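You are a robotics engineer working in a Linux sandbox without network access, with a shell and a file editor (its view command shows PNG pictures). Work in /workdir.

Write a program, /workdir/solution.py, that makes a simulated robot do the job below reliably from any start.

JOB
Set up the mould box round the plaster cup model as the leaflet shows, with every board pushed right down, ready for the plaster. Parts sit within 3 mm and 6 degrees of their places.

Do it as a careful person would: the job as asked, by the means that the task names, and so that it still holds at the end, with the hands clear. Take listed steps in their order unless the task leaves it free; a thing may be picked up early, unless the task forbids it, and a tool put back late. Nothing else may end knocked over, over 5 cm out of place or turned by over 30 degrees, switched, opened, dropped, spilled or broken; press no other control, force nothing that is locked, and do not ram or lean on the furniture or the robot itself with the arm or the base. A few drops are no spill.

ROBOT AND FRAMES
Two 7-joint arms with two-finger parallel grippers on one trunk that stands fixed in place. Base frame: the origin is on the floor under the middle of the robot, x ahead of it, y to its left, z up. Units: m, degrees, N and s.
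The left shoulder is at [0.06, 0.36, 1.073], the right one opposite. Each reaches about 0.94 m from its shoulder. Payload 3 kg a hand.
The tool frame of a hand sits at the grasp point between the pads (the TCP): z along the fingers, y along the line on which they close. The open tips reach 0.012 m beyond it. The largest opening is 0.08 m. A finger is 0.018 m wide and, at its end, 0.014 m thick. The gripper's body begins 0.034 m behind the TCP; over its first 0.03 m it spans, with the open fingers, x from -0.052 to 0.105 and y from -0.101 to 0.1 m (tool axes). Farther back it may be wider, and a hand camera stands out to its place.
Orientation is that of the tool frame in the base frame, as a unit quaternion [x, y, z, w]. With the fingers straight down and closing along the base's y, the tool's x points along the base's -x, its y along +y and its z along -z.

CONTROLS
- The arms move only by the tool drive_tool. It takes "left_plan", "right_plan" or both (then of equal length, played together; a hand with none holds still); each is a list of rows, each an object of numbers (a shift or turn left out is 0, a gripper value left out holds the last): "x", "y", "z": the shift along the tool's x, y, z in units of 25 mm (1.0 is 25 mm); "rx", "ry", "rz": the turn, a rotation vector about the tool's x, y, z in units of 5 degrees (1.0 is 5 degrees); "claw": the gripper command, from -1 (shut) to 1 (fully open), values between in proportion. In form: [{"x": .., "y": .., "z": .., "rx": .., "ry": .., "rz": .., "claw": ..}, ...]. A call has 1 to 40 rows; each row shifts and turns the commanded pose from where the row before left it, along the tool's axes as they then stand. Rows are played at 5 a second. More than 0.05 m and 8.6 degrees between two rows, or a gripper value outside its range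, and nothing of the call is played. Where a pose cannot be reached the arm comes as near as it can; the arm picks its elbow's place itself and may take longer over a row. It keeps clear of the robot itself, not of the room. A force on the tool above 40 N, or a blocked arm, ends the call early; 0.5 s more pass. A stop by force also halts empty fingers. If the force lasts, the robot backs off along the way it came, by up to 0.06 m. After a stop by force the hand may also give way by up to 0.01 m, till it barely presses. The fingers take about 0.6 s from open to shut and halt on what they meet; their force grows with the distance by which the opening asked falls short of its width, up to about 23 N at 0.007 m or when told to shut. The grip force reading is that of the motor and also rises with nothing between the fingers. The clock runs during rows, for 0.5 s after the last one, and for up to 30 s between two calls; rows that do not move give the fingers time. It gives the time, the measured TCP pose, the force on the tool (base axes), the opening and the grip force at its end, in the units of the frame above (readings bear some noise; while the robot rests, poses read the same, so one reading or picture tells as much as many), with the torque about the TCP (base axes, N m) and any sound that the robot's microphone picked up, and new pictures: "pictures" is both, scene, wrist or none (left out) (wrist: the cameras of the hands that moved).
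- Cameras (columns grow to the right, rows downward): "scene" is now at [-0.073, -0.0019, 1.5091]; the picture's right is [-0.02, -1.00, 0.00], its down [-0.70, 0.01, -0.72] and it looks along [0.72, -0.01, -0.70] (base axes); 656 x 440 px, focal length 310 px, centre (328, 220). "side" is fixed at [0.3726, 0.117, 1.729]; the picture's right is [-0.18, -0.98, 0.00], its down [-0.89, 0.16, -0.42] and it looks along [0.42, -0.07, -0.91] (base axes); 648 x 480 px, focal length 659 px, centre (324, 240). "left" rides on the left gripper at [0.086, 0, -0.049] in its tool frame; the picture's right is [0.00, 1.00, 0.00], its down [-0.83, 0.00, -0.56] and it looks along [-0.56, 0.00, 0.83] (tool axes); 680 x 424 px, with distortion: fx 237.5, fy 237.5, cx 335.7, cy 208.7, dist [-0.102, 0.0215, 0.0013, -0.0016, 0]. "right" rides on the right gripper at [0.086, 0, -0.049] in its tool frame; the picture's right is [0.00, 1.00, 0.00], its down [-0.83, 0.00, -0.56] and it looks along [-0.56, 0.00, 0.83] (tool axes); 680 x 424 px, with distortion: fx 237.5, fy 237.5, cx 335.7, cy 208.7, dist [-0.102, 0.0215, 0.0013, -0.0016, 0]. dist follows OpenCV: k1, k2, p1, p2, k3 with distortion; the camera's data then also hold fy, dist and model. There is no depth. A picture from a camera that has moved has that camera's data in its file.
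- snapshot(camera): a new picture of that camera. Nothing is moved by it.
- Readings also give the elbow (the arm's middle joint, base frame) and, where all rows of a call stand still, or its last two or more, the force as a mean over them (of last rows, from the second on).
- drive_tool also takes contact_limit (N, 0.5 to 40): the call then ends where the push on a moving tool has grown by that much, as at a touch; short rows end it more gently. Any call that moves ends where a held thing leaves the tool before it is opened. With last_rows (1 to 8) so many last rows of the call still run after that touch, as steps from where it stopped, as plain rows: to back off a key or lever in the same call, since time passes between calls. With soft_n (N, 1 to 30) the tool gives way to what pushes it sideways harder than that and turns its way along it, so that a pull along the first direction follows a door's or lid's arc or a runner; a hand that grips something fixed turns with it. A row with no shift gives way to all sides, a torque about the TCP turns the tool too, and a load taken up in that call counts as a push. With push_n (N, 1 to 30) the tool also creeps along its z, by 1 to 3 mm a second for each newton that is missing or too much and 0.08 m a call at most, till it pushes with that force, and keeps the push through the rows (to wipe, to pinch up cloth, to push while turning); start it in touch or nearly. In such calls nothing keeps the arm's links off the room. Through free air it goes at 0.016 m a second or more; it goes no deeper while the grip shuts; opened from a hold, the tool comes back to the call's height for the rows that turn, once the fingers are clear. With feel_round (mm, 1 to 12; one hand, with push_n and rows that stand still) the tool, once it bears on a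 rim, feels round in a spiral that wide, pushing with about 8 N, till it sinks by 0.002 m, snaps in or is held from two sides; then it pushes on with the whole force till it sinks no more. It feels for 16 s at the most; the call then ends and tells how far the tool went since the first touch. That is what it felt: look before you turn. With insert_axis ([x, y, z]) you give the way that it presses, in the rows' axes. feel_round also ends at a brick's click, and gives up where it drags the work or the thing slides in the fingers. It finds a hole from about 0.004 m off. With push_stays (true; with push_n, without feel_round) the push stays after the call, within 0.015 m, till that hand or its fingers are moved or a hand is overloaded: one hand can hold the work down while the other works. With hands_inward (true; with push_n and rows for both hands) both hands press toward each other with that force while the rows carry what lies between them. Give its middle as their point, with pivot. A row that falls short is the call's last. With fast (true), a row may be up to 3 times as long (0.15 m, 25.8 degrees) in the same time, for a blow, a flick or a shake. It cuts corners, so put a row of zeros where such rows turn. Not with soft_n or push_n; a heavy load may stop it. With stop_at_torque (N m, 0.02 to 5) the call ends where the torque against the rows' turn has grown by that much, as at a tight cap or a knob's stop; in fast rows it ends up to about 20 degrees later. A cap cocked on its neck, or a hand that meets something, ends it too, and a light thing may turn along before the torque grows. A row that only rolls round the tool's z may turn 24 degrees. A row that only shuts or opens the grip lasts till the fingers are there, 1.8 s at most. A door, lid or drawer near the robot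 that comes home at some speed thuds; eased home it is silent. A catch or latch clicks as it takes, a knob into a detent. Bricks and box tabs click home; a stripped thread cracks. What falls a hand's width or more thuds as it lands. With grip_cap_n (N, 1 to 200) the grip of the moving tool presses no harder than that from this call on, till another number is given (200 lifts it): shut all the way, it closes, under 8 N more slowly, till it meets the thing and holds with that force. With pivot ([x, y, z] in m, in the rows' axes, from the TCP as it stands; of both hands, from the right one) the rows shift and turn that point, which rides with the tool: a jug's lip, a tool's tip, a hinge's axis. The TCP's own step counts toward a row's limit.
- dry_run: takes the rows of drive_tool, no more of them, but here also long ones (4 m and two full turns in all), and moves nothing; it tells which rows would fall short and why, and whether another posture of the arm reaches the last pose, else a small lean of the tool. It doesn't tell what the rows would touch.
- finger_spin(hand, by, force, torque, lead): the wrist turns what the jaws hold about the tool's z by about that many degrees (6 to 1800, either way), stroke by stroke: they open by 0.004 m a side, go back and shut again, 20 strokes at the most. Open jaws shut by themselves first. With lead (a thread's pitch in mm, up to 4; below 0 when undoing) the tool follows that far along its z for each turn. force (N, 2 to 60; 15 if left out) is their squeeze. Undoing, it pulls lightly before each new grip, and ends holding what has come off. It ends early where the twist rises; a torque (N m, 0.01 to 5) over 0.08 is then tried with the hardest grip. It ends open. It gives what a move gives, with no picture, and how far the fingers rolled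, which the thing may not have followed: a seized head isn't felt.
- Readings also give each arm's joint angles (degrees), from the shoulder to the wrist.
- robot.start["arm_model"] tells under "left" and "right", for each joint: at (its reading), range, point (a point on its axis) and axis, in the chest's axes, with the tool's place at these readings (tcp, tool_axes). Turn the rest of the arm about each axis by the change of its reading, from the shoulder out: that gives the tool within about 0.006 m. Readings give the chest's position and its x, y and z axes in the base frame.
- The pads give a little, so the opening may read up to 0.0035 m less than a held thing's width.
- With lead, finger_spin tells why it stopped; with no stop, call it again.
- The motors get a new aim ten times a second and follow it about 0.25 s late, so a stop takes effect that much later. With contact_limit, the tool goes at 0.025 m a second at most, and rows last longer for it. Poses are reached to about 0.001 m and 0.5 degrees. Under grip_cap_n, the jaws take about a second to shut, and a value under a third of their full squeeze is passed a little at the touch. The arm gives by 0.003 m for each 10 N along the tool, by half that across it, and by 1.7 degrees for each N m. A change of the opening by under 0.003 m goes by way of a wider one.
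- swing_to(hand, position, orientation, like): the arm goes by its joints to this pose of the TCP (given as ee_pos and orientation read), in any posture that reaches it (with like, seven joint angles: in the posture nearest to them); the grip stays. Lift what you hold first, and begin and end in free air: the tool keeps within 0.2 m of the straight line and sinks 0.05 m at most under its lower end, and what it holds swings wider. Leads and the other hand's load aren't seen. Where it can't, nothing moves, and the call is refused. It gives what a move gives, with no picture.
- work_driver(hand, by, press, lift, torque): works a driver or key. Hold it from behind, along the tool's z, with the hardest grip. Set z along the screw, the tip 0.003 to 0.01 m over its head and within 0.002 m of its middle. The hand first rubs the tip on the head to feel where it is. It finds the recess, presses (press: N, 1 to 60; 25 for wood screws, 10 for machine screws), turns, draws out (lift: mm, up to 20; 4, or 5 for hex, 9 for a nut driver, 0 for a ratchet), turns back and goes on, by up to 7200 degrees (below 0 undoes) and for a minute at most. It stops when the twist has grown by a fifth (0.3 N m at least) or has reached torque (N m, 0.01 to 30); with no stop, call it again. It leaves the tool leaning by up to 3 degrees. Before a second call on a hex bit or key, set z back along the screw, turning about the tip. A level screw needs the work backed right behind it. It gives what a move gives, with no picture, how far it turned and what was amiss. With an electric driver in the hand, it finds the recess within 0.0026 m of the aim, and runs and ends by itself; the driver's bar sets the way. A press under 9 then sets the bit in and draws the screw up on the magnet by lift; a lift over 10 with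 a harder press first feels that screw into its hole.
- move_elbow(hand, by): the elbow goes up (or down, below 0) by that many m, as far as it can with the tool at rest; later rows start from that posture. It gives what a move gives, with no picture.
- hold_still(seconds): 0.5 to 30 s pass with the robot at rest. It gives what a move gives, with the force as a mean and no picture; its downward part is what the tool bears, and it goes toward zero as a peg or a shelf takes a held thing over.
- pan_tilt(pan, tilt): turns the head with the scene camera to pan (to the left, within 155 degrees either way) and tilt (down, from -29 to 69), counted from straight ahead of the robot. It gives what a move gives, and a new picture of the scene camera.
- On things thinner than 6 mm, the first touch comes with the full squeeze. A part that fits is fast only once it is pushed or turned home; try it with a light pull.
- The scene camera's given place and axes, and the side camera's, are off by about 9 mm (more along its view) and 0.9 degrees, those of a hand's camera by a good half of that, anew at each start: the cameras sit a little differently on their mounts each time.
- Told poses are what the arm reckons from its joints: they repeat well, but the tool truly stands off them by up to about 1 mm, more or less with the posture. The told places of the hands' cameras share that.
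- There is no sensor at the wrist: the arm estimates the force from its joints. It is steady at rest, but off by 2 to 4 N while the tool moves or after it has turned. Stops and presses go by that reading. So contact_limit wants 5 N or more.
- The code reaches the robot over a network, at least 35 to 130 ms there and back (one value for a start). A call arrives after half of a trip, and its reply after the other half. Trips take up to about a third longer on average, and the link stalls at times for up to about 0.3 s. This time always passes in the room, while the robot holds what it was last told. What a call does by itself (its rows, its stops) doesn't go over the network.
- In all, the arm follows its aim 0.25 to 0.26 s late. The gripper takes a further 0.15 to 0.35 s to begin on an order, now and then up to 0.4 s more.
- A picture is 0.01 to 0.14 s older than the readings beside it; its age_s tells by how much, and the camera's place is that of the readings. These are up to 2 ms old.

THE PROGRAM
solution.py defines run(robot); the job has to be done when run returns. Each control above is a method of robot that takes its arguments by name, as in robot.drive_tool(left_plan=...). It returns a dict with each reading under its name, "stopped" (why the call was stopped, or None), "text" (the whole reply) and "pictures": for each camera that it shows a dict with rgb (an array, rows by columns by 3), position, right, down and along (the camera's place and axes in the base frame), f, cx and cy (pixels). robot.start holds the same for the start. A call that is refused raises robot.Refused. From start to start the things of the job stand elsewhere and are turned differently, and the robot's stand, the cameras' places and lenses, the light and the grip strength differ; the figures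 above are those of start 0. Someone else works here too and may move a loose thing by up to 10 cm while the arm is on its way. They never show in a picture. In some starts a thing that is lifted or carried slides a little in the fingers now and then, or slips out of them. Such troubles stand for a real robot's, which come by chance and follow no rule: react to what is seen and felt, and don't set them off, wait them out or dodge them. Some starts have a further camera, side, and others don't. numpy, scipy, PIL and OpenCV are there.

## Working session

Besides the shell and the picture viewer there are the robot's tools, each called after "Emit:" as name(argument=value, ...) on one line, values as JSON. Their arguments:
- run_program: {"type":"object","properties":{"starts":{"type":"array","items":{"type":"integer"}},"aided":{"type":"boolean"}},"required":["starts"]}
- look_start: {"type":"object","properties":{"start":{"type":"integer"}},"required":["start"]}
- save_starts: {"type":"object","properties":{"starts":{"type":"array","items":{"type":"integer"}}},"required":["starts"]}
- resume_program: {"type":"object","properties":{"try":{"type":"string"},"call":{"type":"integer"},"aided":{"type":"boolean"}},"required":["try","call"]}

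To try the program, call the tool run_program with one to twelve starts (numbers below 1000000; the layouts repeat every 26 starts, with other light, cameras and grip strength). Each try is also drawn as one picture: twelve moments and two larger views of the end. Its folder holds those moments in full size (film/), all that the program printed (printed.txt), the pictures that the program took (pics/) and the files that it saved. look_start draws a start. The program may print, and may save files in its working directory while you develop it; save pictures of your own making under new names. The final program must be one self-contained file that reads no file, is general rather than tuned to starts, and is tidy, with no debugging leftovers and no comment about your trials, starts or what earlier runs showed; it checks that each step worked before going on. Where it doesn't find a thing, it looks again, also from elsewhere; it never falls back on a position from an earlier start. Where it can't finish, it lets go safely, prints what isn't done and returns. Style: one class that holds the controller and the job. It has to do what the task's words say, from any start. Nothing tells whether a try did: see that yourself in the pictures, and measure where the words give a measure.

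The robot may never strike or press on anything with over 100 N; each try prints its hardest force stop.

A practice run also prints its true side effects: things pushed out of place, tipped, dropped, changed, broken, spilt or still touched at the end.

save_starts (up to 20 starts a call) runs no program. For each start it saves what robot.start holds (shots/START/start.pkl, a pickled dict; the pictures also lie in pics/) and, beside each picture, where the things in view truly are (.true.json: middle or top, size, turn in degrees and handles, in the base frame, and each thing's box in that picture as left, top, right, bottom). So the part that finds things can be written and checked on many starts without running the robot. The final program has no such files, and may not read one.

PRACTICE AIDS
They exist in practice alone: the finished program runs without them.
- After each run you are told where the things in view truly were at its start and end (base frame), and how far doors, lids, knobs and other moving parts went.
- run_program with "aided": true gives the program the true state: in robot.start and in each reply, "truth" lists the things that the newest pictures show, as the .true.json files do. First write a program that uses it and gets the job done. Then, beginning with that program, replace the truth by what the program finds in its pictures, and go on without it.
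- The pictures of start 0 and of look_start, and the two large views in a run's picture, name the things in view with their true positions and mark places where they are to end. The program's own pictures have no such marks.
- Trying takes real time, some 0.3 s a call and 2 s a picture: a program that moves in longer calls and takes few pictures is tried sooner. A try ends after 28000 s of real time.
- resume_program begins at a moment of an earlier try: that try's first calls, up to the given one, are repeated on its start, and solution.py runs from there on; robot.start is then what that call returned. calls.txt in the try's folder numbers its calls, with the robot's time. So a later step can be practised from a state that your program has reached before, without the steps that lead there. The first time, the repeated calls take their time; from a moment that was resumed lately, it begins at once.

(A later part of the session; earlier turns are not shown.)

```bash
cd /workdir; cat src/c_vision.py; cat src/d_find.py
```

```text
    # ------------------------------------------------------------------ cameras

    @staticmethod
    def told_camera(picture):
        axes = Rotation.from_matrix(np.c_[picture['right'], picture['down'], picture['along']]).as_matrix()
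        return rigid(picture['position'], axes)

    def make_view(self, camera, picture):
        view = Record(camera=camera, rgb=picture['rgb'], told=self.told_camera(picture),
                      focal=np.array([picture['f'], picture.get('fy', picture['f'])]),
                      centre=np.array([picture['cx'], picture['cy']]),
                      dist=np.array(picture.get('dist', np.zeros(5)), float), tool=None, colours={})
        if camera in HANDS:
            view.tool, view.opening = self.tool(camera), self.opening(camera)
        return view

    def look(self, camera):
        return self.make_view(camera, self.call('snapshot', camera=camera)['pictures'][camera])

    def camera_pose(self, view):
        return view.told if view.tool is None else view.tool @ self.mount[view.camera]

    def eye(self, view):
        return self.camera_pose(view)[:3, 3]

    def project(self, view, points, camera=None):
        """Pixels of base-frame points; what is behind or far beside the camera lands outside the picture."""
        local = apply(inverse(self.camera_pose(view) if camera is None else camera), points)
        depth = np.maximum(local[..., 2], 1e-6)
        x, y = np.clip(local[..., 0] / depth, -3, 3), np.clip(local[..., 1] / depth, -3, 3)
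        k1, k2, p1, p2, k3 = view.dist
        r2 = x * x + y * y
        gain = 1 + r2 * (k1 + r2 * (k2 + r2 * k3))
        bent = np.stack([x * gain + 2 * p1 * x * y + p2 * (r2 + 2 * x * x),
                         y * gain + p1 * (r2 + 2 * y * y) + 2 * p2 * x * y], -1)
        return bent * view.focal + view.centre

    def rays(self, view, pixels):
        """Unit directions in the base frame through these pixels."""
        lens = np.array([[view.focal[0], 0, view.centre[0]], [0, view.focal[1], view.centre[1]], [0, 0, 1]])
        flat = cv2.undistortPointsIter(np.array(pixels, float).reshape(-1, 1, 2), lens, view.dist, None, None,
                                       (cv2.TERM_CRITERIA_COUNT, 30, 0))[:, 0]
        return unit(np.c_[flat, np.ones(len(flat))]) @ self.camera_pose(view)[:3, :3].T

    def clear_pixels(self, view, bodies=()):
        """1 where the picture shows the room, 0 on the hand's own fingers and on these clouds of points."""
        mask = np.ones(view.rgb.shape[:2], np.float32)
        if view.tool is not None:
            bodies = [*bodies] + [apply(view.tool, corners(np.array(low) - 0.003, np.array(high) + 0.003))
                                  for low, high in finger_boxes(view.opening)]
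        for body in bodies:
            ahead = apply(inverse(self.camera_pose(view)), body)
            body = body[np.hypot(*ahead[:, :2].T) < 2.6 * ahead[:, 2]]
            if len(body):
                cv2.fillConvexPoly(mask, cv2.convexHull(self.project(view, body).round().astype(np.int32)), 0.0)
        return mask

    @staticmethod
    def grid(middle, half, cell, height):
        """Points of a level square, as rows along y and columns along x."""
        steps = np.arange(-round(half / cell), round(half / cell) + 1) * cell
        x, y = np.meshgrid(middle[0] + steps, middle[1] + steps)
        return np.stack([x, y, np.full_like(x, height)], -1)

    def sample(self, view, points, *images):
        """The images' values where these gridded points appear; 0 outside the picture."""
        pixels = self.project(view, points).astype(np.float32)
        return [cv2.remap(image, pixels[..., 0], pixels[..., 1], cv2.INTER_LINEAR) for image in images]

    def measure_white(self, view, middle):
        """The table's colour in this camera, against which the others are judged."""
        pixels, = self.sample(view, self.grid(middle, 0.2, 0.005, TABLE), view.rgb.astype(np.float32))
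        pixels = pixels[pixels.sum(-1) > 0]
        bright = pixels[pixels.min(1) > 0.75 * np.percentile(pixels.min(1), 90)]
        return np.median(bright, axis=0)

    def colour(self, view, name):
        """How much each pixel looks like the named material, from 0 to 1."""
        if name not in view.colours:
            rgb = cv2.GaussianBlur(view.rgb.astype(np.float32), (0, 0), 0.7) / self.white[view.camera].astype(np.float32)
            red, green, blue = np.moveaxis(np.log(rgb + 0.04), -1, 0)
            view.colours[name] = MATERIALS[name](red - green, blue - green, rgb.max(-1)).astype(np.float32)
        return view.colours[name]

    # ------------------------------------------------------------------ fitting models to pictures

    def find_edges(self, view, edges, solids, reach, material):
        """Look across each model edge for the picture's: (which are in view, how plain each is, pixels, normals).

        With a material, the edge is the one at which that material ends; without, one that gets brighter.
        """
        points, tangents, outward = edges
        pixels = self.project(view, points)
        along = unit(self.project(view, points + 1e-4 * tangents) - pixels)
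        normal = np.c_[along[:, 1], -along[:, 0]]
        normal *= np.sign(((self.project(view, points + 1e-4 * unit(outward)) - pixels) * normal).sum(1))[:, None]
        steps = np.arange(-reach - 2.0, reach + 2.01, 0.5)
        spots = pixels[:, None, None] + steps[:, None, None] * normal[:, None, None] \
            + np.array([-1.0, 0.0, 1.0])[:, None] * along[:, None, None]

        def across(image):
            return map_coordinates(image, (spots[..., 1], spots[..., 0]), order=1, mode='nearest').mean(2)

        smooth = cv2.GaussianBlur(view.rgb.astype(np.float32), (0, 0), 0.8)
        profile = np.stack([across(smooth[..., channel]) for channel in range(3)], -1)
        slope = (profile[:, 2:] - profile[:, :-2]) / (profile.mean((1, 2))[:, None, None] + 20.0)
        slope = gaussian_filter(slope, (0, 1.0, 0), mode='nearest')[:, 3:-3]
        if material is None:
            strength = slope.mean(-1)
            score = np.sqrt(np.maximum(strength, 0.0))
        else:
            strength = np.linalg.norm(slope, axis=-1) / np.sqrt(3)
            match = across(self.colour(view, material))
            score = np.sqrt(strength) * (0.4 + 0.6 * match[:, :-8]) * (1.0 - 0.6 * match[:, 8:])
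        steps = steps[4:-4]
        peak = (strength[:, 1:-1] >= strength[:, 2:]) & (strength[:, 1:-1] > strength[:, :-2])
        score = score[:, 1:-1] * peak * (1.0 - 0.5 * (steps[1:-1] / reach) ** 2)
        each, best = np.arange(len(points)), score.argmax(1) + 1
        before, top, after = (strength[each, best + side] for side in (-1, 0, 1))
        offset = steps[best] + 0.25 * (before - after) / np.minimum(before - 2 * top + after, -1e-9)
        size = np.array(view.rgb.shape[1::-1])
        fingers = [(view.tool, finger_boxes(view.opening))]
        seen = ((pixels > 4) & (pixels < size - 5)).all(1) & ~hidden(self.eye(view), points, fingers + solids, 0.001)
        plain = score.max(1) * (seen & (score.max(1) > 0.05) & (top > 0.012))
        return seen, plain, pixels + offset[:, None] * normal, normal

    def fit(self, views, place, shapes, spread, reaches, mounts=None):
        """Fit a model to the pictures.

        place(numbers) is the model's pose, and mounts(numbers) the camera's pose on the hand if that is sought too.
        spread tells how far the numbers may be from 0. Returns them, the share of the edges in view that fit,
        and how plain those are that run across the model's length.
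        """
        spread = np.array(spread)
        numbers = np.zeros(len(spread))
        for reach in reaches:
            found, marks = [], []
            for view, shape in product(views, shapes):
                frame = place(numbers) @ shape.offset
                points, tangents, outward = shape.edges(apply(inverse(frame), self.eye(view)))
                edges = apply(frame, points), tangents @ frame[:3, :3].T, outward @ frame[:3, :3].T
                seen, plain, pixels, normal = self.find_edges(view, edges, shape.screens, reach, shape.material)
                good = plain > 0
                found.append((view, apply(shape.offset, points[good]), pixels[good], normal[good]))
                marks.append(np.c_[plain, np.abs(tangents[:, 0]) < 0.5][seen])

            def errors(scaled):
                frame = place(scaled * spread)
                mount = mounts and mounts(scaled * spread)
                return np.concatenate([
                    ((self.project(view, apply(frame, points), None if mount is None else view.tool @ mount) - pixels)
                     * normal).sum(1) for view, points, pixels, normal in found])

            scale = max(0.5, reach / 5)

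            def softened(scaled):
                error = errors(scaled) / scale
                return np.r_[np.sign(error) * np.sqrt(np.log1p(error ** 2)), scaled]

            numbers = least_squares(softened, numbers / spread, max_nfev=25).x * spread
            if mounts:
                self.mount[views[0].camera] = mounts(numbers)
        close = np.abs(errors(numbers / spread)) < 1.0
        plain, crosswise = np.vstack(marks).T
        return Record(numbers=numbers, frame=place(numbers), count=int(close.sum()), share=close.sum() / max(len(plain), 1),
                      ends=(plain * crosswise)[plain > 0][close].sum() / max(crosswise.sum(), 8))

    # ------------------------------------------------------------------ the plate

    def spot_plate(self, view):
        """Where a green square of the plate's size lies on the table in a far view, or None."""
        cell, middle = 0.006, np.array([0.65, 0.0, TABLE])
        points = self.grid(middle, 0.7, cell, PLATE_TOP)
        self.white[view.camera] = np.median(view.rgb[view.rgb.min(-1) > np.percentile(view.rgb.min(-1), 80)], axis=0)
        green, = self.sample(view, points, self.colour(view, 'plate'))
        best = (0.35, None)
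        for yaw in range(0, 90, 10):
            far = np.abs(apply(pose(yaw=-yaw), self.grid((0, 0), 0.18, cell, 0.0))).max(-1)
            inside, around = far < PLATE_HALF, (far > PLATE_HALF + 0.015) & (far < PLATE_HALF + 0.045)
            score = cv2.filter2D(green, -1, (inside / inside.sum() - around / around.sum()).astype(np.float32))
            if score.max() > best[0]:
                best = (score.max(), pose(points.reshape(-1, 3)[score.argmax()] - (0, 0, PLATE_THICK), yaw))
        return best[1]

    def search_plate(self, view, guess, span, yaws, lifts=(0.0,)):
        """The pose near the guess at which the plate's edges best meet those of the picture."""
        cell = 0.001
        green = self.colour(view, 'plate')
        shade = np.log(cv2.GaussianBlur(view.rgb[..., 1].astype(np.float32), (0, 0), 0.7) + 15.0)
        near_green = cv2.dilate(cv2.GaussianBlur(green, (0, 0), 1.0), np.ones((5, 5))) * self.clear_pixels(view)
        points, _, outward = plate_edges(apply(inverse(guess), self.eye(view)))
        seen = ~hidden(self.eye(view), apply(guess, points), self.solids(), 0.001)
        best = (-np.inf, guess)
        for lift in lifts:
            level = self.grid(guess[:3, 3], span + 0.13, cell, guess[2, 3] + PLATE_THICK + lift)
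            flat, weight = self.sample(view, level, shade, near_green)
            slopes = np.gradient(cv2.GaussianBlur(flat, (0, 0), 1.0))[::-1]
            damp = cv2.erode(weight, np.ones((2, 2))) / (np.hypot(*slopes) + 0.04)
            slopes = [cv2.GaussianBlur(slope * damp, (0, 0), 1.0) for slope in slopes]
            for yaw in yaws:
                turn = pose(yaw=yaw_of(guess) + yaw)
                column, row = (apply(turn, points[seen])[:, :2] / cell + 130).round().astype(int).T
                score = 0.0
                for slope, lean in zip(slopes, apply(turn, outward[seen]).T):
                    kernel = np.zeros((261, 261), np.float32)
                    np.add.at(kernel, (row, column), lean)
                    score = score + cv2.matchTemplate(slope, kernel, cv2.TM_CCORR)
                if score.max() > best[0]:
                    row, column = np.unravel_index(score.argmax(), score.shape)
                    best = (score.max(), shifted(turn, level[row + 130, column + 130] - (0, 0, PLATE_THICK)))
        return best[1]

    def fit_plate(self, view, guess, held=()):
        """Fit the plate together with the boards that stand in it."""
        self.plate = guess
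        shapes = [shape_of('plate', self.solids() + list(held))]
        shapes += [shape_of(step.kind, self.solids(step) + list(held) + [(guess, part_boxes('plate'))], step.seat)
                   for step in self.steps if step.done and step.kind in BOARD]
        return self.fit([view], lambda n: shifted(guess, n[:3]) @ pose(yaw=n[3]), shapes, (0.01, 0.01, 0.0003, 3.0), (4, 2.5, 2))

    def follow_plate(self, view, held=()):
        """Bring the plate's pose up to date from one picture. Returns whether it was seen."""
        before = self.plate
        for span, yaws in ((0.0, ()), (0.02, np.arange(-6, 6.1, 2)), (0.13, np.arange(-45, 45, 3))):
            self.plate = before
            fit = self.fit_plate(view, self.search_plate(view, before, span, yaws) if span else before, held)
            if fit.share > 0.62 and fit.count > 50:
                self.plate = fit.frame
                return True
        self.plate = before
        return False

    def calibrate(self, views):
        """Find how a hand's camera truly sits, from its views of the plate. Returns whether they all agree."""
        hand = views[0].camera
        told, start = self.told_mount[hand], self.plate
        self.mount[hand] = told
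        shapes, sightings = [shape_of('plate', self.solids())], []
        for view in views:
            rough = self.search_plate(view, start, 0.03, np.arange(-3, 3.1, 1.5), np.arange(-0.015, 0.016, 0.005))
            fit = self.fit([view], lambda n: rough @ nudge(n), shapes, (0.01, 0.01, 0.01, 0.02, 0.02, 0.05), (5, 3, 2))
            if fit.share < 0.5 or fit.count < 80:
                return False
            sightings.append((view, inverse(view.tool @ told) @ fit.frame))
        marks = corners((-0.07, -0.07, PLATE_THICK), (0.07, 0.07, PLATE_THICK))

        def plate(n):
            return shifted(pose((*start[:2, 3], TABLE), yaw_of(start) + n[3]), n[:3])

        def errors(n):
            gaps = [apply(view.tool @ told @ nudge(n[4:]) @ seen, marks) - apply(plate(n), marks) for view, seen in sightings]
            return np.r_[np.ravel(gaps) / 0.001, n[2] / 0.0005, n[4:] / 0.01]

        first = least_squares(errors, np.zeros(10), loss='soft_l1', x_scale=0.01).x
        self.mount[hand] = told @ nudge(first[4:])
        fit = self.fit(views, lambda n: plate(np.r_[first[:2] + n[:2], n[2], first[3] + n[3]]),
                       shapes, (0.01, 0.01, 0.0001, 3.0) + (0.01,) * 6, (4, 2.5, 2),
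                       mounts=lambda n: told @ nudge(first[4:] + n[4:]))
        self.plate = fit.frame
        return fit.share > 0.7 and all(gap(self.fit_plate(view, fit.frame).frame, fit.frame) < 0.001 for view in views)

    # ------------------------------------------------------------------ the parts

    def things(self, but=None):
        """All that is known to stand on the table or the plate, as (kind, frame)."""
        return [('spindle', self.plate @ pose((0.0, 0.0, PLATE_THICK)))] * (but != 'spindle') \
            + [(step.kind, self.plate @ step.seat) for step in self.steps if step.done and step is not but] \
            + [(part.kind, part.frame) for part in self.loose if part is not but]

    def solids(self, but=None):
        return [(frame, part_boxes(kind)) for kind, frame in self.things(but)]

    def spot_round(self, view, kind, floor=TABLE):
        """Frames on this floor at which the picture shows a patch of a round part's colour and outline."""
        material, rings = {'cup': 'brass', 'ring': 'black'}.get(kind, kind), CUP_PIN if kind == 'cup' else ROUND[kind]
        skin, eye = round_skin(rings, 24), self.eye(view)
        match, found = self.colour(view, material) * self.clear_pixels(view), []
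        for level in (0.45, 0.65, 0.85, 0.25):
            for patch in cv2.findContours((match > level).astype(np.uint8), cv2.RETR_LIST, cv2.CHAIN_APPROX_NONE)[0]:
                moments = cv2.moments(patch)
                if moments['m00'] < 6:
                    continue
                ray = self.rays(view, [(moments['m10'] / moments['m00'], moments['m01'] / moments['m00'])])[0]
                if ray[2] > -0.35:
                    continue
                middle = eye + ray * (floor + (rings[0][1] + rings[-1][1]) / 2 - eye[2]) / ray[2]
                frame = pose((middle[0], middle[1], floor))
                wanted = cv2.convexHull(self.project(view, apply(frame, skin)).astype(np.float32))
                hull = cv2.convexHull(patch.astype(np.float32))
                common = cv2.intersectConvexConvex(wanted, hull)[0]
                overlap = common / (cv2.contourArea(wanted) + cv2.contourArea(hull) - common)
                if overlap * moments['m00'] / cv2.contourArea(hull) > (0.33 if kind == 'cup' else 0.55) \
                        and all(gap(frame, other) > 0.006 for other in found) and self.plausible(view, kind, frame):
                    found.append(frame)
        return found

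    def plausible(self, view, kind, frame):
        """Whether a patch isn't a drawing on the leaflet, and a brass pin has the cup's white top round it."""
        if self.leaflet is not None and apply(inverse(self.leaflet), frame[:3, 3])[0] > 0.0:
            return False
        if kind != 'cup':
            return True
        top = apply(frame, round_skin([(0.012, CUP_PIN[0][1])], 24))
        return self.sample(view, top[None], self.colour(view, 'cup'))[0].mean() > 0.65

    def fit_part(self, views, kind, guess, but=None):
        """Fit a part that stands upright near the guess; a board is also tried farther along its length."""
        screens = self.solids(but) + [(self.plate, part_boxes('plate'))]
        if kind in ROUND:
            return self.fit(views, lambda n: shifted(guess, (*n, 0.0)), [shape_of(kind, screens)], (0.01, 0.01), (5, 3, 2))
        screens.append((guess, [((-RACK_HALF, -0.09, -RACK_FLOOR), (RACK_HALF, 0.09, RACK_HEIGHT - RACK_FLOOR))]))

        def fit_from(start):
            return self.fit(views, lambda n: shifted(start, (*n[:2], 0.0)) @ pose(yaw=n[2]), [shape_of(kind, screens)],
                            (0.01, 0.01, 3.0), (7, 4, 2.5, 2))

        best = fit_from(guess)
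        first = best.frame
        for slide in (-0.008, 0.008, -0.02, 0.02, -0.035, 0.035, -0.05, 0.05)[:2 if best.share > 0.75 else None]:
            fit = fit_from(first @ pose((slide, 0.0, 0.0)))
            if fit.ends > 1.15 * best.ends and fit.share > best.share - 0.03:
                best = fit
        return best

    def filled(self, view, kind, frame, but=None):
        """The share of a part's top that shows its colour, if it stands at this frame; None if that can't be seen."""
        if kind in BOARD:
            height, cuts = BOARD[kind]
            points = np.array([(x, 0.0, height) for x in np.linspace(-0.075, 0.075, 31)
                               if all(abs(x - at) > GROOVE_WIDTH for at, depth in cuts if depth > 0)])
        else:
            radius, height = (CUP_PIN if kind == 'cup' else ROUND[kind])[-1]
            points = round_skin([({'key': 0.005, 'cup': 0.0015}.get(kind, 0.7 * radius), height - 0.001)], 16)
        points = apply(frame, points)
        points = points[~hidden(self.eye(view), points, self.solids(but), 0.002)]
        if len(points) < 8:
            return None
        match, shown = self.sample(view, points[None], self.colour(view, shape_of(kind, []).material), self.clear_pixels(view))
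        return match[shown > 0.99].mean() if (shown > 0.99).sum() >= 8 else None

    def spot_boards(self, views, kind, middle, span, floor=TABLE + RACK_FLOOR):
        """Frames of upright boards, found by the narrow top edge that the views agree on; the best first."""
        cell = 0.002
        level = self.grid(middle, span + BOARD_HALF, cell, floor + BOARD[kind][0])
        total, weight = 0.0, 1e-3
        for view in views:
            clear = self.clear_pixels(view)
            match, shown = self.sample(view, level, self.colour(view, kind if kind == 'bar' else kind + ' top') * clear, clear)
            total, weight = total + match, weight + shown
        top = (total / weight * (weight > min(1.5, len(views) - 0.5))).astype(np.float32) ** 2
        scores = []
        for yaw in range(0, 180, 3):
            along, across, _ = np.abs(apply(pose(yaw=-yaw), self.grid((0, 0), 0.1, cell, 0.0))).transpose(2, 0, 1)
            inside = (along < BOARD_HALF) & (across < 0.004)
            around = (along < BOARD_HALF + 0.015) & (across < 0.02) & ((across > 0.008) | (along > BOARD_HALF + 0.003))
            scores.append(cv2.filter2D(top, -1, (inside / inside.sum() - 0.8 * around / around.sum()).astype(np.float32)))
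        score, yaws, found = np.max(scores, 0), 3 * np.argmax(scores, 0), []
        while score.max() > 0.2 and len(found) < 4:
            at = np.unravel_index(score.argmax(), score.shape)
            found.append(pose((*level[at][:2], floor), yaws[at]))
            along, across, _ = np.abs(apply(inverse(found[-1]), level)).transpose(2, 0, 1)
            score[(along < 2 * BOARD_HALF) & (across < 0.025)] = 0.0
        return found

    def find_leaflet(self, views):
        """The leaflet's frame, from the marks on it that two views share: x points behind it, y along its foot."""
        sift, points = cv2.SIFT_create(), []
        marks = [sift.detectAndCompute(cv2.cvtColor(view.rgb, cv2.COLOR_RGB2GRAY), self.clear_pixels(view).astype(np.uint8))
                 for view in views]
        for (first, (spots, looks)), (second, (others, like)) in combinations(zip(views, marks), 2):
            base = self.eye(second) - self.eye(first)
            if np.linalg.norm(base) < 0.05 or min(len(spots), len(others)) < 2:
                continue
            pairs = [a for a, b in cv2.BFMatcher().knnMatch(looks, like, k=2) if a.distance < 0.8 * b.distance]
            if not pairs:
                continue
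            one = self.rays(first, [spots[pair.queryIdx].pt for pair in pairs])
            two = self.rays(second, [others[pair.trainIdx].pt for pair in pairs])
            normal = np.cross(one, two)
            size = np.maximum(np.linalg.norm(normal, axis=1), 1e-6)
            depth = (np.cross(base, two) * normal).sum(1) / size ** 2
            good = (np.abs(normal @ base) / size < 0.002) & (size > 0.12) & (depth > 0.05)
            points += list((self.eye(first) + depth[:, None] * one)[good])
        points = np.reshape(points, (-1, 3)) - (*self.plate[:2, 3], TABLE)
        points = points[(points[:, 2] > 0.04) & (points[:, 2] < LEAFLET_HEIGHT) & (np.hypot(*points[:, :2].T) < 0.45)]
        best = (12, None)
        for yaw, lean in product(range(0, 360, 2), np.tan(np.radians(np.arange(10, 41, 3)))):
            foot = points @ (heading(yaw) - (0, 0, lean))
            counts = np.convolve(np.histogram(foot, np.arange(0.08, 0.4, 0.004))[0], (1, 1), 'valid')
            if counts.max() > best[0]:
                best = (counts.max(), pose((*self.plate[:2, 3], TABLE), yaw) @ pose((0.084 + 0.004 * counts.argmax(), 0, 0), 0.0,
                                                                                  np.degrees(np.arctan(lean))))
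        return best[1]

    def find_round(self, views, kind):
        """The round parts of a kind that several views agree on, the surest first."""
        spots = [(number, frame) for number, view in enumerate(views) for frame in self.spot_round(view, kind)]
        found = []
        while spots:
            groups = [[spot for spot in spots if gap(spot[1], frame) < 0.005] for _, frame in spots]
            group = max(groups, key=len)
            eyes = np.array([self.eye(views[number]) for number, _ in group])
            spots = [spot for spot in spots if gap(spot[1], group[0][1]) > 0.012]
            if np.ptp(eyes, axis=0).max() > 0.06:
                fit = self.fit_part([views[number] for number, _ in group], kind, group[0][1])
                if fit.share > 0.6 and np.abs(apply(inverse(self.plate), fit.frame[:3, 3])[:2]).max() > PLATE_HALF:
                    found.append(fit.frame)
        return found

    def find_clutter(self, views):
        """Points over those spots of the table that no view shows bare and no known thing accounts for."""
        level = self.grid(self.plate[:3, 3], 0.42, 0.004, TABLE)
        bodies = [apply(frame, part_skin(kind)) for kind, frame in self.things() + [('plate', self.plate)]]
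        bare, covered = 0.0, 0.0
        for view in views:
            clear = cv2.erode(self.clear_pixels(view, bodies), np.ones((7, 7)), borderValue=0)
            table, shown = self.sample(view, level, self.colour(view, 'table'), clear)
            bare, covered = bare + (shown > 0.99) * table, covered + (shown > 0.99) * (1.0 - table)
        taken = cv2.morphologyEx(((covered > 0.7) & (bare < 0.5 + 0.15 * covered)).astype(np.uint8), cv2.MORPH_OPEN, np.ones((2, 2)))
        points = level[taken > 0] + (0.0, 0.0, RACK_HEIGHT)
        if self.leaflet is not None:
            points = points[apply(inverse(self.leaflet), points)[:, 0] < 0.0]
        return points

    def take_stock(self, views):
        """Note every loose part, and all else that is in the way, from these views. Returns the kinds that are short."""
        wanted = Counter(step.kind for step in self.steps if not step.done)
        self.loose = []
        for kind, count in wanted.items():
            frames = self.spot_boards(views, kind, self.plate[:3, 3], 0.4) if kind in BOARD else self.find_round(views, kind)
            frames = [frame for frame in frames if np.abs(apply(inverse(self.plate), frame[:3, 3])[:2]).max() > PLATE_HALF]
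            self.loose += [Record(kind=kind, frame=frame) for frame in frames[:count]]
        for part in [part for part in self.loose if part.kind in BOARD]:
            fit = self.fit_part(views, part.kind, part.frame, part)
            part.frame, part.share = fit.frame, fit.share
        self.loose = [part for part in self.loose if part.kind not in BOARD or part.share > 0.35]
        slot = box_skin((-RACK_HALF, -RACK_PITCH / 2, RACK_HEIGHT - RACK_FLOOR - 0.001), (RACK_HALF, RACK_PITCH / 2, RACK_HEIGHT - RACK_FLOOR))
        self.clutter = np.vstack([self.find_clutter(views)] + [apply(part.frame, slot) for part in self.loose if part.kind in BOARD])
        return wanted - Counter(part.kind for part in self.loose)

    def locate(self, views, part):
        """Where a part that was last seen close by stands now, or None."""
        def guesses():
            yield part.frame
            if part.kind in ROUND:
                yield from self.spot_round(views[-1], part.kind, part.frame[2, 3])
            else:
                for frame in self.spot_boards(views, part.kind, part.frame[:3, 3], 0.02, part.frame[2, 3]):
                    yield frame @ pose(yaw=180.0 * (abs(wrap(yaw_of(frame) - yaw_of(part.frame))) > 90))

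        for guess in guesses():
            if gap(guess, part.frame) < 0.012:
                fit = self.fit_part(views, part.kind, guess, part)
                if fit.share > 0.6 and fit.count > 20 and (self.filled(views[-1], part.kind, fit.frame, part) or 0.0) > 0.5:
                    return fit.frame
        return None

    def fit_held(self, view, start):
        """Fit the part that the hand holds, from this frame in the tool's. Returns its frame in the tool's, and the share."""
        kind, base = self.load.kind, view.tool @ start
        screens = self.solids() + [(self.plate, part_boxes('plate'))]
        if kind in ROUND:
            fit = self.fit([view], lambda n: base @ pose((*n, 0.0)), [shape_of('cup body' if kind == 'cup' else kind, screens)],
                           (0.004, 0.0007), (8, 4, 2))
        else:
            pivot = pose(self.load.grip[:3, 3])
            fit = self.fit([view], lambda n: base @ pivot @ nudge(n) @ inverse(pivot), [shape_of(kind, screens)],
                           (0.002, 0.0005, 0.002, 0.005, 0.03, 0.005), (10, 6, 3, 2))
        return inverse(view.tool) @ fit.frame, fit.share

    def in_place(self, view, step):
        """Whether the picture shows a step's part in its seat."""
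        seat = self.plate @ step.seat
        screens = self.solids(step) + [(self.plate, part_boxes('plate'))]
        fit = self.fit([view], lambda n: shifted(seat, (*n, 0.0)), [shape_of(step.kind, screens)], (0.003, 0.003), (5, 3, 2))
        filled = self.filled(view, step.kind, fit.frame, step)
        self.note('in place', step.kind, fit.numbers, fit.share, fit.count, filled)
        return fit.share > 0.5 and gap(fit.frame, seat) < 0.0025 and (filled or 0.0) > 0.4
```

```bash
cd /workdir; cat src/e_plan.py; cat dev/tail.py; cat dev/off.py; cat dev/vw.py; cat dev/t14.py
```

```text
    # ------------------------------------------------------------------ planning

    def obstacles(self, but=None, slide=0.0):
        """Points on everything that a hand must keep off, with the plate slid by so much."""
        here, self.plate = self.plate, shifted(self.plate, slide)
        clouds = [self.clutter] + [apply(frame, part_skin(kind)) for kind, frame in self.things(but) + [('plate', self.plate)]]
        self.plate = here
        if self.leaflet is not None:
            clouds.append(apply(self.leaflet, box_skin((-0.004, -0.5, 0.0), (-0.003, 0.5, LEAFLET_HEIGHT + 0.04), 0.012)))
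        return np.vstack(clouds)

    @staticmethod
    def clearance(frame, boxes, cloud, enough=0.02):
        """How far these boxes, carried by the frame, stay from the points; counted up to enough."""
        points = apply(inverse(frame), cloud)
        low, high = np.min(boxes, (0, 1)) - enough, np.max(boxes, (0, 1)) + enough
        return min(enough, distance(points[((points > low) & (points < high)).all(1)], boxes))

    def strain(self, hand, frame):
        """How awkward a pose is for the arm; infinite if it is out of reach."""
        slack, turn = self.slack(hand, frame), abs(self.wrist_turn(hand, frame) - TURN_MIDDLE[hand])
        if slack < 0.005 or turn > TURN_RANGE or gap(frame, self.home[OTHER[hand]]) < HANDS_APART - 0.05:
            return np.inf
        return 2.0 * ramp(slack, 0.025, 0.005) ** 2 + 0.3 * (turn / TURN_RANGE) ** 2

    def best_pose(self, hand, frames, opening, cloud):
        """(cost, pose) for the pose among these that is easiest on the arm and clearest for the hand."""
        best = (np.inf, None)
        for strain, frame in sorted(((self.strain(hand, frame), frame) for frame in frames), key=lambda pair: pair[0]):
            if strain >= best[0]:
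                break
            if any(hand == who and np.allclose(frame, where, atol=0.02) for who, where in self.refused):
                continue
            tips = apply(frame, corners(*finger_boxes(opening)[0]))[:, 2].min()
            fingers = self.clearance(frame, finger_boxes(opening), cloud[cloud[:, 2] > tips - 0.001])
            body = min([self.clearance(frame, body_boxes(), cloud)]
                       + [apply(frame, corners(*box))[:, 2].min() - TABLE for box in body_boxes()])
            if fingers > 0.001 and body > 0.003:
                cost = strain + 3.0 * ramp(fingers, 0.006, 0.001) + 3.0 * ramp(body, 0.015, 0.003)
                best = min(best, (cost, frame), key=lambda pair: pair[0])
        return best

    def plan(self, kind, source, target, but, turning=True):
        """The best way to take a thing from one frame to another in one grip, or None."""
        if kind in BOARD:
            grips = [(0.04 * abs(tilt) + 15.0 * abs(along) + 10.0 * max(along, 0.0), grip_pose(kind, tilt, along))
                     for tilt, along in product((0, 10, -10, 18, -20, -30, -40), GRIP_ALONG[kind])]
        else:
            grips = [((0.08 if kind == 'key' else 0.04) * abs(tilt), grip_pose(kind, tilt)) for tilt in (0, 10, -10, 18, -20, -28, -36, -45, -55)]
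        yaws = (0.0, 180.0) if kind in BOARD else np.arange(0.0, 360.0, 15.0)
        cloud = self.obstacles(but)
        clouds = [cloud, cloud if turning else self.obstacles(but, target[:3, 3] - source[:3, 3])]
        near = [cloud[np.linalg.norm(cloud[:, :2] - end[:2, 3], axis=1) < 0.3] for cloud, end in zip(clouds, (source, target))]
        best = Record(cost=np.inf)
        for (cost, grip), hand in product(sorted(grips, key=lambda pair: pair[0]), HANDS):
            cost += 0.2 * (hand != self.active)
            room = self.clearance(grip, body_boxes(), part_skin(kind.split()[0]))
            cost += 2.0 * ramp(room, 0.012, 0.002) * (kind in BOARD)
            if cost >= best.cost or room < 0.001:
                continue
            poses = [[end @ pose(yaw=yaw) @ grip for yaw in yaws] for end in (source, target)]
            if min(self.strain(hand, frame) for frame in poses[1]) == np.inf:
                continue
            pick_cost, pick = self.best_pose(hand, poses[0], self.wide(kind), near[0])
            if cost + pick_cost >= best.cost:
                continue
            if not turning:
                poses[1] = [shifted(pick, target[:3, 3] - source[:3, 3])]
            place_cost, place = self.best_pose(hand, poses[1], self.wide(kind), near[1])
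            if cost + pick_cost + place_cost < best.cost:
                best = Record(cost=cost + pick_cost + place_cost, hand=hand, grip=grip, pick=pick, place=place)
        return best if best.cost < np.inf else None

    @staticmethod
    def wide(kind):
        """The opening with which the fingers go round a thing."""
        return HOLD[kind][0] + 0.012

    def free_slides(self):
        """The straight slides on the table that the plate can make without touching anything."""
        cell = 0.003
        level = self.grid(self.plate[:3, 3], 0.39, cell, 0.0)
        cloud = np.vstack([self.clutter] + [apply(part.frame, part_skin(part.kind)) for part in self.loose])
        taken = np.zeros(level.shape[:2], np.uint8)
        column, row = ((cloud[:, :2] - level[0, 0, :2]) / cell).round().astype(int).T
        inside = (np.minimum(row, column) >= 0) & (np.maximum(row, column) < len(taken))
        taken[row[inside], column[inside]] = 1
        square = np.abs(apply(pose(yaw=-yaw_of(self.plate)), self.grid((0, 0), 0.132, cell, 0.0))).max(-1) < PLATE_HALF
        blocked = cv2.dilate(taken, square.astype(np.uint8))
        room = (distance_transform_edt(1 - blocked) - distance_transform_edt(blocked)) * cell
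        slides = self.grid((0, 0), 0.24, 0.006, 0.0).reshape(-1, 3)
        ways = np.linspace(0, 1, 40)[:, None, None] * slides
        rooms = map_coordinates(room, (ways[..., 1] / cell + len(room) // 2, ways[..., 0] / cell + len(room) // 2), order=1)
        return slides[(rooms >= np.minimum(0.009, rooms[0] - 0.0005 + 0.1 * np.linalg.norm(ways, axis=-1))).all(0)]

    def slide_nearer(self, step):
        """The slide that brings the places for this step and its like within easy reach, or None if none is worth it."""
        def alike(kind):
            return kind == step.kind or (kind in BOARD and step.kind in BOARD)

        store = np.mean([part.frame[:3, 3] for part in self.loose if alike(part.kind)], axis=0)
        shoulder = min(self.shoulder.values(), key=lambda place: np.linalg.norm(place - store))
        seats = np.array([(self.plate @ other.seat)[:3, 3] for other in self.steps if alike(other.kind) and not other.done])
        slides = np.vstack([np.zeros(3), self.free_slides()])
        far = np.linalg.norm((seats[:, None] + slides - shoulder)[..., :2], axis=-1).max(0)
        cost = np.maximum(far, EASY_REACH) + 0.15 * np.linalg.norm(slides, axis=1)
        return slides[cost.argmin()] if cost[0] - cost.min() > 0.012 else None

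    def choose(self, step):
        """The plan and the loose part that suit this step best; (None, None) if there is no way."""
        plans = [(self.plan(step.kind, part.frame, self.plate @ step.seat, part), part)
                 for part in self.loose if part.kind == step.kind]
        return min((pair for pair in plans if pair[0]), key=lambda pair: pair[0].cost, default=(None, None))

    def slide_clear(self, step, cost):
        """A short slide of the plate after which this step is much easier than at this cost, or None."""
        here, best = self.plate, (cost - 1.0, None)
        slides = [slide for slide in self.free_slides() if np.allclose(wrap(slide, 0.024), 0.0) and slide.any()]
        for slide in sorted(slides, key=np.linalg.norm)[:60]:
            if 15.0 * np.linalg.norm(slide) + 1.0 >= best[0]:
                break
            self.plate = shifted(here, slide)
            plan, _ = self.choose(step)
            if plan is not None and plan.cost + 15.0 * np.linalg.norm(slide) < best[0]:
                best = (plan.cost + 15.0 * np.linalg.norm(slide), slide)
        self.plate = here
        return best[1]

    def plan_slide(self, slide):
        """How to draw the plate along: by its spindle, or by the cup once that is on."""
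        cup = [step for step in self.steps if step.kind == 'cup' and step.done]
        kind, seat, but = ('cup top', cup[0].seat, cup[0]) if cup else ('spindle', pose((0.0, 0.0, PLATE_THICK)), 'spindle')
        handle = self.plate @ seat
        return kind, self.plan(kind, handle, shifted(handle, slide), but, turning=False)


import copy, pickle, time, traceback
np.set_printoptions(precision=4, suppress=True, linewidth=200)


class Logged(MouldBox):
    def __init__(self, robot):
        self.log, self.lines, self.count = [], [], 0
        super().__init__(robot)

    def state(self):
        return copy.deepcopy({k: v for k, v in vars(self).items() if k not in ('robot', 'log', 'lines', 'reading', 'clutter')})

    def call(self, control, **arguments):
        self.count += 1
        reply = super().call(control, **arguments)
        heard = [line for line in reply['text'].split('\n') if 'sound' in line or 'hear' in line]
        if reply.get('stopped') or heard:
            self.note('  !', control, (reply.get('stopped') or '')[:90], *heard)
        return reply

    def look(self, camera):
        view = super().look(camera)
        kept = copy.copy(view)
        kept.colours = {}
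        self.log.append(dict(view=kept, call=self.count, state=self.state(), clutter=self.clutter, truth=self.reading.get('truth')))
        self.lines.append('      [view %d call %d]' % (len(self.log) - 1, self.count))
        return view

    def note(self, *words):
        self.lines.append('%4d %6.1f ' % (self.count, self.reading['time']) + ' '.join('%.4f' % w if isinstance(w, float) else str(w) for w in words).replace('array', ''))


def run(robot):
    job = Logged(robot)
    try:
        job.run()
    except Exception:
        print(traceback.format_exc()[-700:])
    pickle.dump(dict(start=dict(robot.start), log=job.log, end=job.state()), open('log.pkl', 'wb'))
    open('notes.txt', 'w').write('\n'.join(job.lines) + '\n')
import os, sys, pickle, json, glob, time
os.system('cat /workdir/src/*.py > /tmp/prog.py')
sys.path.insert(0, '/tmp')
from prog import *
np.set_printoptions(precision=4, suppress=True, linewidth=160)
STARTS = [0, 1, 4, 8, 11, 12, 14, 18, 20, 21, 22, 24]
def load(s, run='007'):
    log = pickle.load(open(f'/workdir/runs/{run}_start{s}/log.pkl', 'rb'))
    for v in log['views']: v.colours = {}
    m = MouldBox(Record(start=log['start']))
    return m, log
def truth(s):
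    out = {}
    for f in glob.glob(f'/workdir/shots/{s%26}/pics/*.true.json'):
        for t in json.load(open(f))['things']:
            out[(t['name'], tuple(t['centre']))] = t
    return [t for t in out.values() if 'foot_top_z' in t]
def draw(m, view, pts, col=(255, 0, 255), img=None, sc=2):
    if img is None: img = cv2.resize(view.rgb, None, fx=sc, fy=sc, interpolation=cv2.INTER_CUBIC)
    for p in m.project(view, pts):
        q = (p + 0.5) * sc - 0.5
        if abs(q).max() < 1e4: cv2.circle(img, (int(round(q[0])), int(round(q[1]))), 1, col, -1)
    return img
def save(name, imgs, cols=2):
    h = max(i.shape[0] for i in imgs); w = max(i.shape[1] for i in imgs)
    W = np.zeros((h * ((len(imgs) + cols - 1) // cols), w * cols, 3), np.uint8)
    for k, i in enumerate(imgs):
        if i.ndim == 2: i = np.repeat((np.clip(i, 0, 1) * 255).astype(np.uint8)[..., None], 3, 2)
        W[(k // cols) * h:(k // cols) * h + i.shape[0], (k % cols) * w:(k % cols) * w + i.shape[1]] = i
    cv2.imwrite(name, W[..., ::-1])
def loadcal(s):
    m, log = load(s)
    c = pickle.load(open('/workdir/dev/cal.pkl', 'rb'))[s]
    m.mount, m.white, m.plate = c['mount'], c['white'], c['plate']['left']
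    return m, log

NAME = {'key': 'mould key', 'collar': 'pouring collar', 'cup': 'plaster cup model', 'ring': 'foot ring', 'pale': 'pale cottle board', 'dark': 'dark cottle board', 'bar': 'bridge bar'}
def true_parts(s):
    return [Record(kind=k, frame=pose((*t['centre'][:2], t['foot_top_z'][0]), t['yaw'] if k in BOARD else 0), seat=None) for k, n in NAME.items() for t in truth(s) if t['name'] == n]
class Log:
    def __init__(self, run, s):
        d = pickle.load(open(f'/workdir/runs/{int(run):03d}_start{s}/log.pkl', 'rb'))
        self.d, self.log, self.start = d, d['log'], d['start']
    def at(self, i):
        import copy
        e = self.log[i]; m = MouldBox(Record(start=self.start))
        vars(m).update(copy.deepcopy(e['state'])); m.clutter = e['clutter']
        v = copy.copy(e['view']); v.colours = {}
        if v.tool is not None:
            h = v.camera
            m.reading[h + '_ee_pos'] = v.tool[:3, 3]; m.reading[h + '_orientation'] = Rotation.from_matrix(v.tool[:3, :3]).as_quat(); m.reading[h + '_opening'] = v.opening
        return m, v
def label(im, text):
    im = np.ascontiguousarray(im); cv2.putText(im, str(text), (4, 16), cv2.FONT_HERSHEY_SIMPLEX, 0.55, (255, 0, 255), 1, cv2.LINE_AA); return im
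def overlay(m, v, kind, frame, solids=(), sc=4, pad=14, reach=2, shapes=None, box=None):
    P = []; im = cv2.resize(v.rgb, None, fx=sc, fy=sc, interpolation=cv2.INTER_CUBIC)
    im = (255 * (im / 255.0) ** 0.7).astype(np.uint8)
    for sh, mat in shapes or [(shape_of(kind, []).edges, shape_of(kind, []).material)]:
        p, tg, o = sh(apply(inverse(frame), m.eye(v))); R = frame[:3, :3].T
        seen, good, px, nrm = m.find_edges(v, (apply(frame, p), tg @ R, o @ R), list(solids), reach, mat)
        mp = m.project(v, apply(frame, p)); P.append(mp[seen])
        for q, col in [(q, (255, 0, 255)) for q in mp[seen]] + [(q, (0, 255, 0)) for q in px[good > 0]]:
            cv2.circle(im, tuple(((q + .5) * sc - .5).round().astype(int).tolist()), 1, col, -1)
    P = np.vstack(P); lo = np.maximum(P.min(0) - pad, 0).astype(int) * sc; hi = (P.max(0) + pad).astype(int) * sc
    if box: lo, hi = np.array(box[:2]) * sc, np.array(box[2:]) * sc
    return im[lo[1]:hi[1], lo[0]:hi[0]]
# usage: vw.py run start cols scale idx[@l,t,r,b]...
from off import *
L = Log(sys.argv[1], sys.argv[2]); ims = []
for a in sys.argv[5:]:
    i, _, box = a.partition('@'); im = L.log[int(i)]['view'].rgb
    if box: l, t, r, b = map(int, box.split(',')); im = im[t:b, l:r]
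    sc = float(sys.argv[4]); ims.append(label(cv2.resize(im, None, fx=sc, fy=sc, interpolation=cv2.INTER_CUBIC if sc > 1 else cv2.INTER_AREA), i))
save('/tmp/m.png', ims, int(sys.argv[3]))
from off import *
# truth of a named thing along a log
run,s,name,a,b=sys.argv[1],sys.argv[2],NAME.get(sys.argv[3],sys.argv[3]),int(sys.argv[4]),int(sys.argv[5])
L=Log(run,s)
for i in range(a,min(b+1,len(L.log))):
    e=L.log[i]; v=e['view']
    print(i,e['call'],v.camera[0],v.tool[:3,3].round(3),[(t['centre'],t['yaw'],t['tilt'],t.get('foot_top_z')) for t in e['truth'] if t['name']==name])
```

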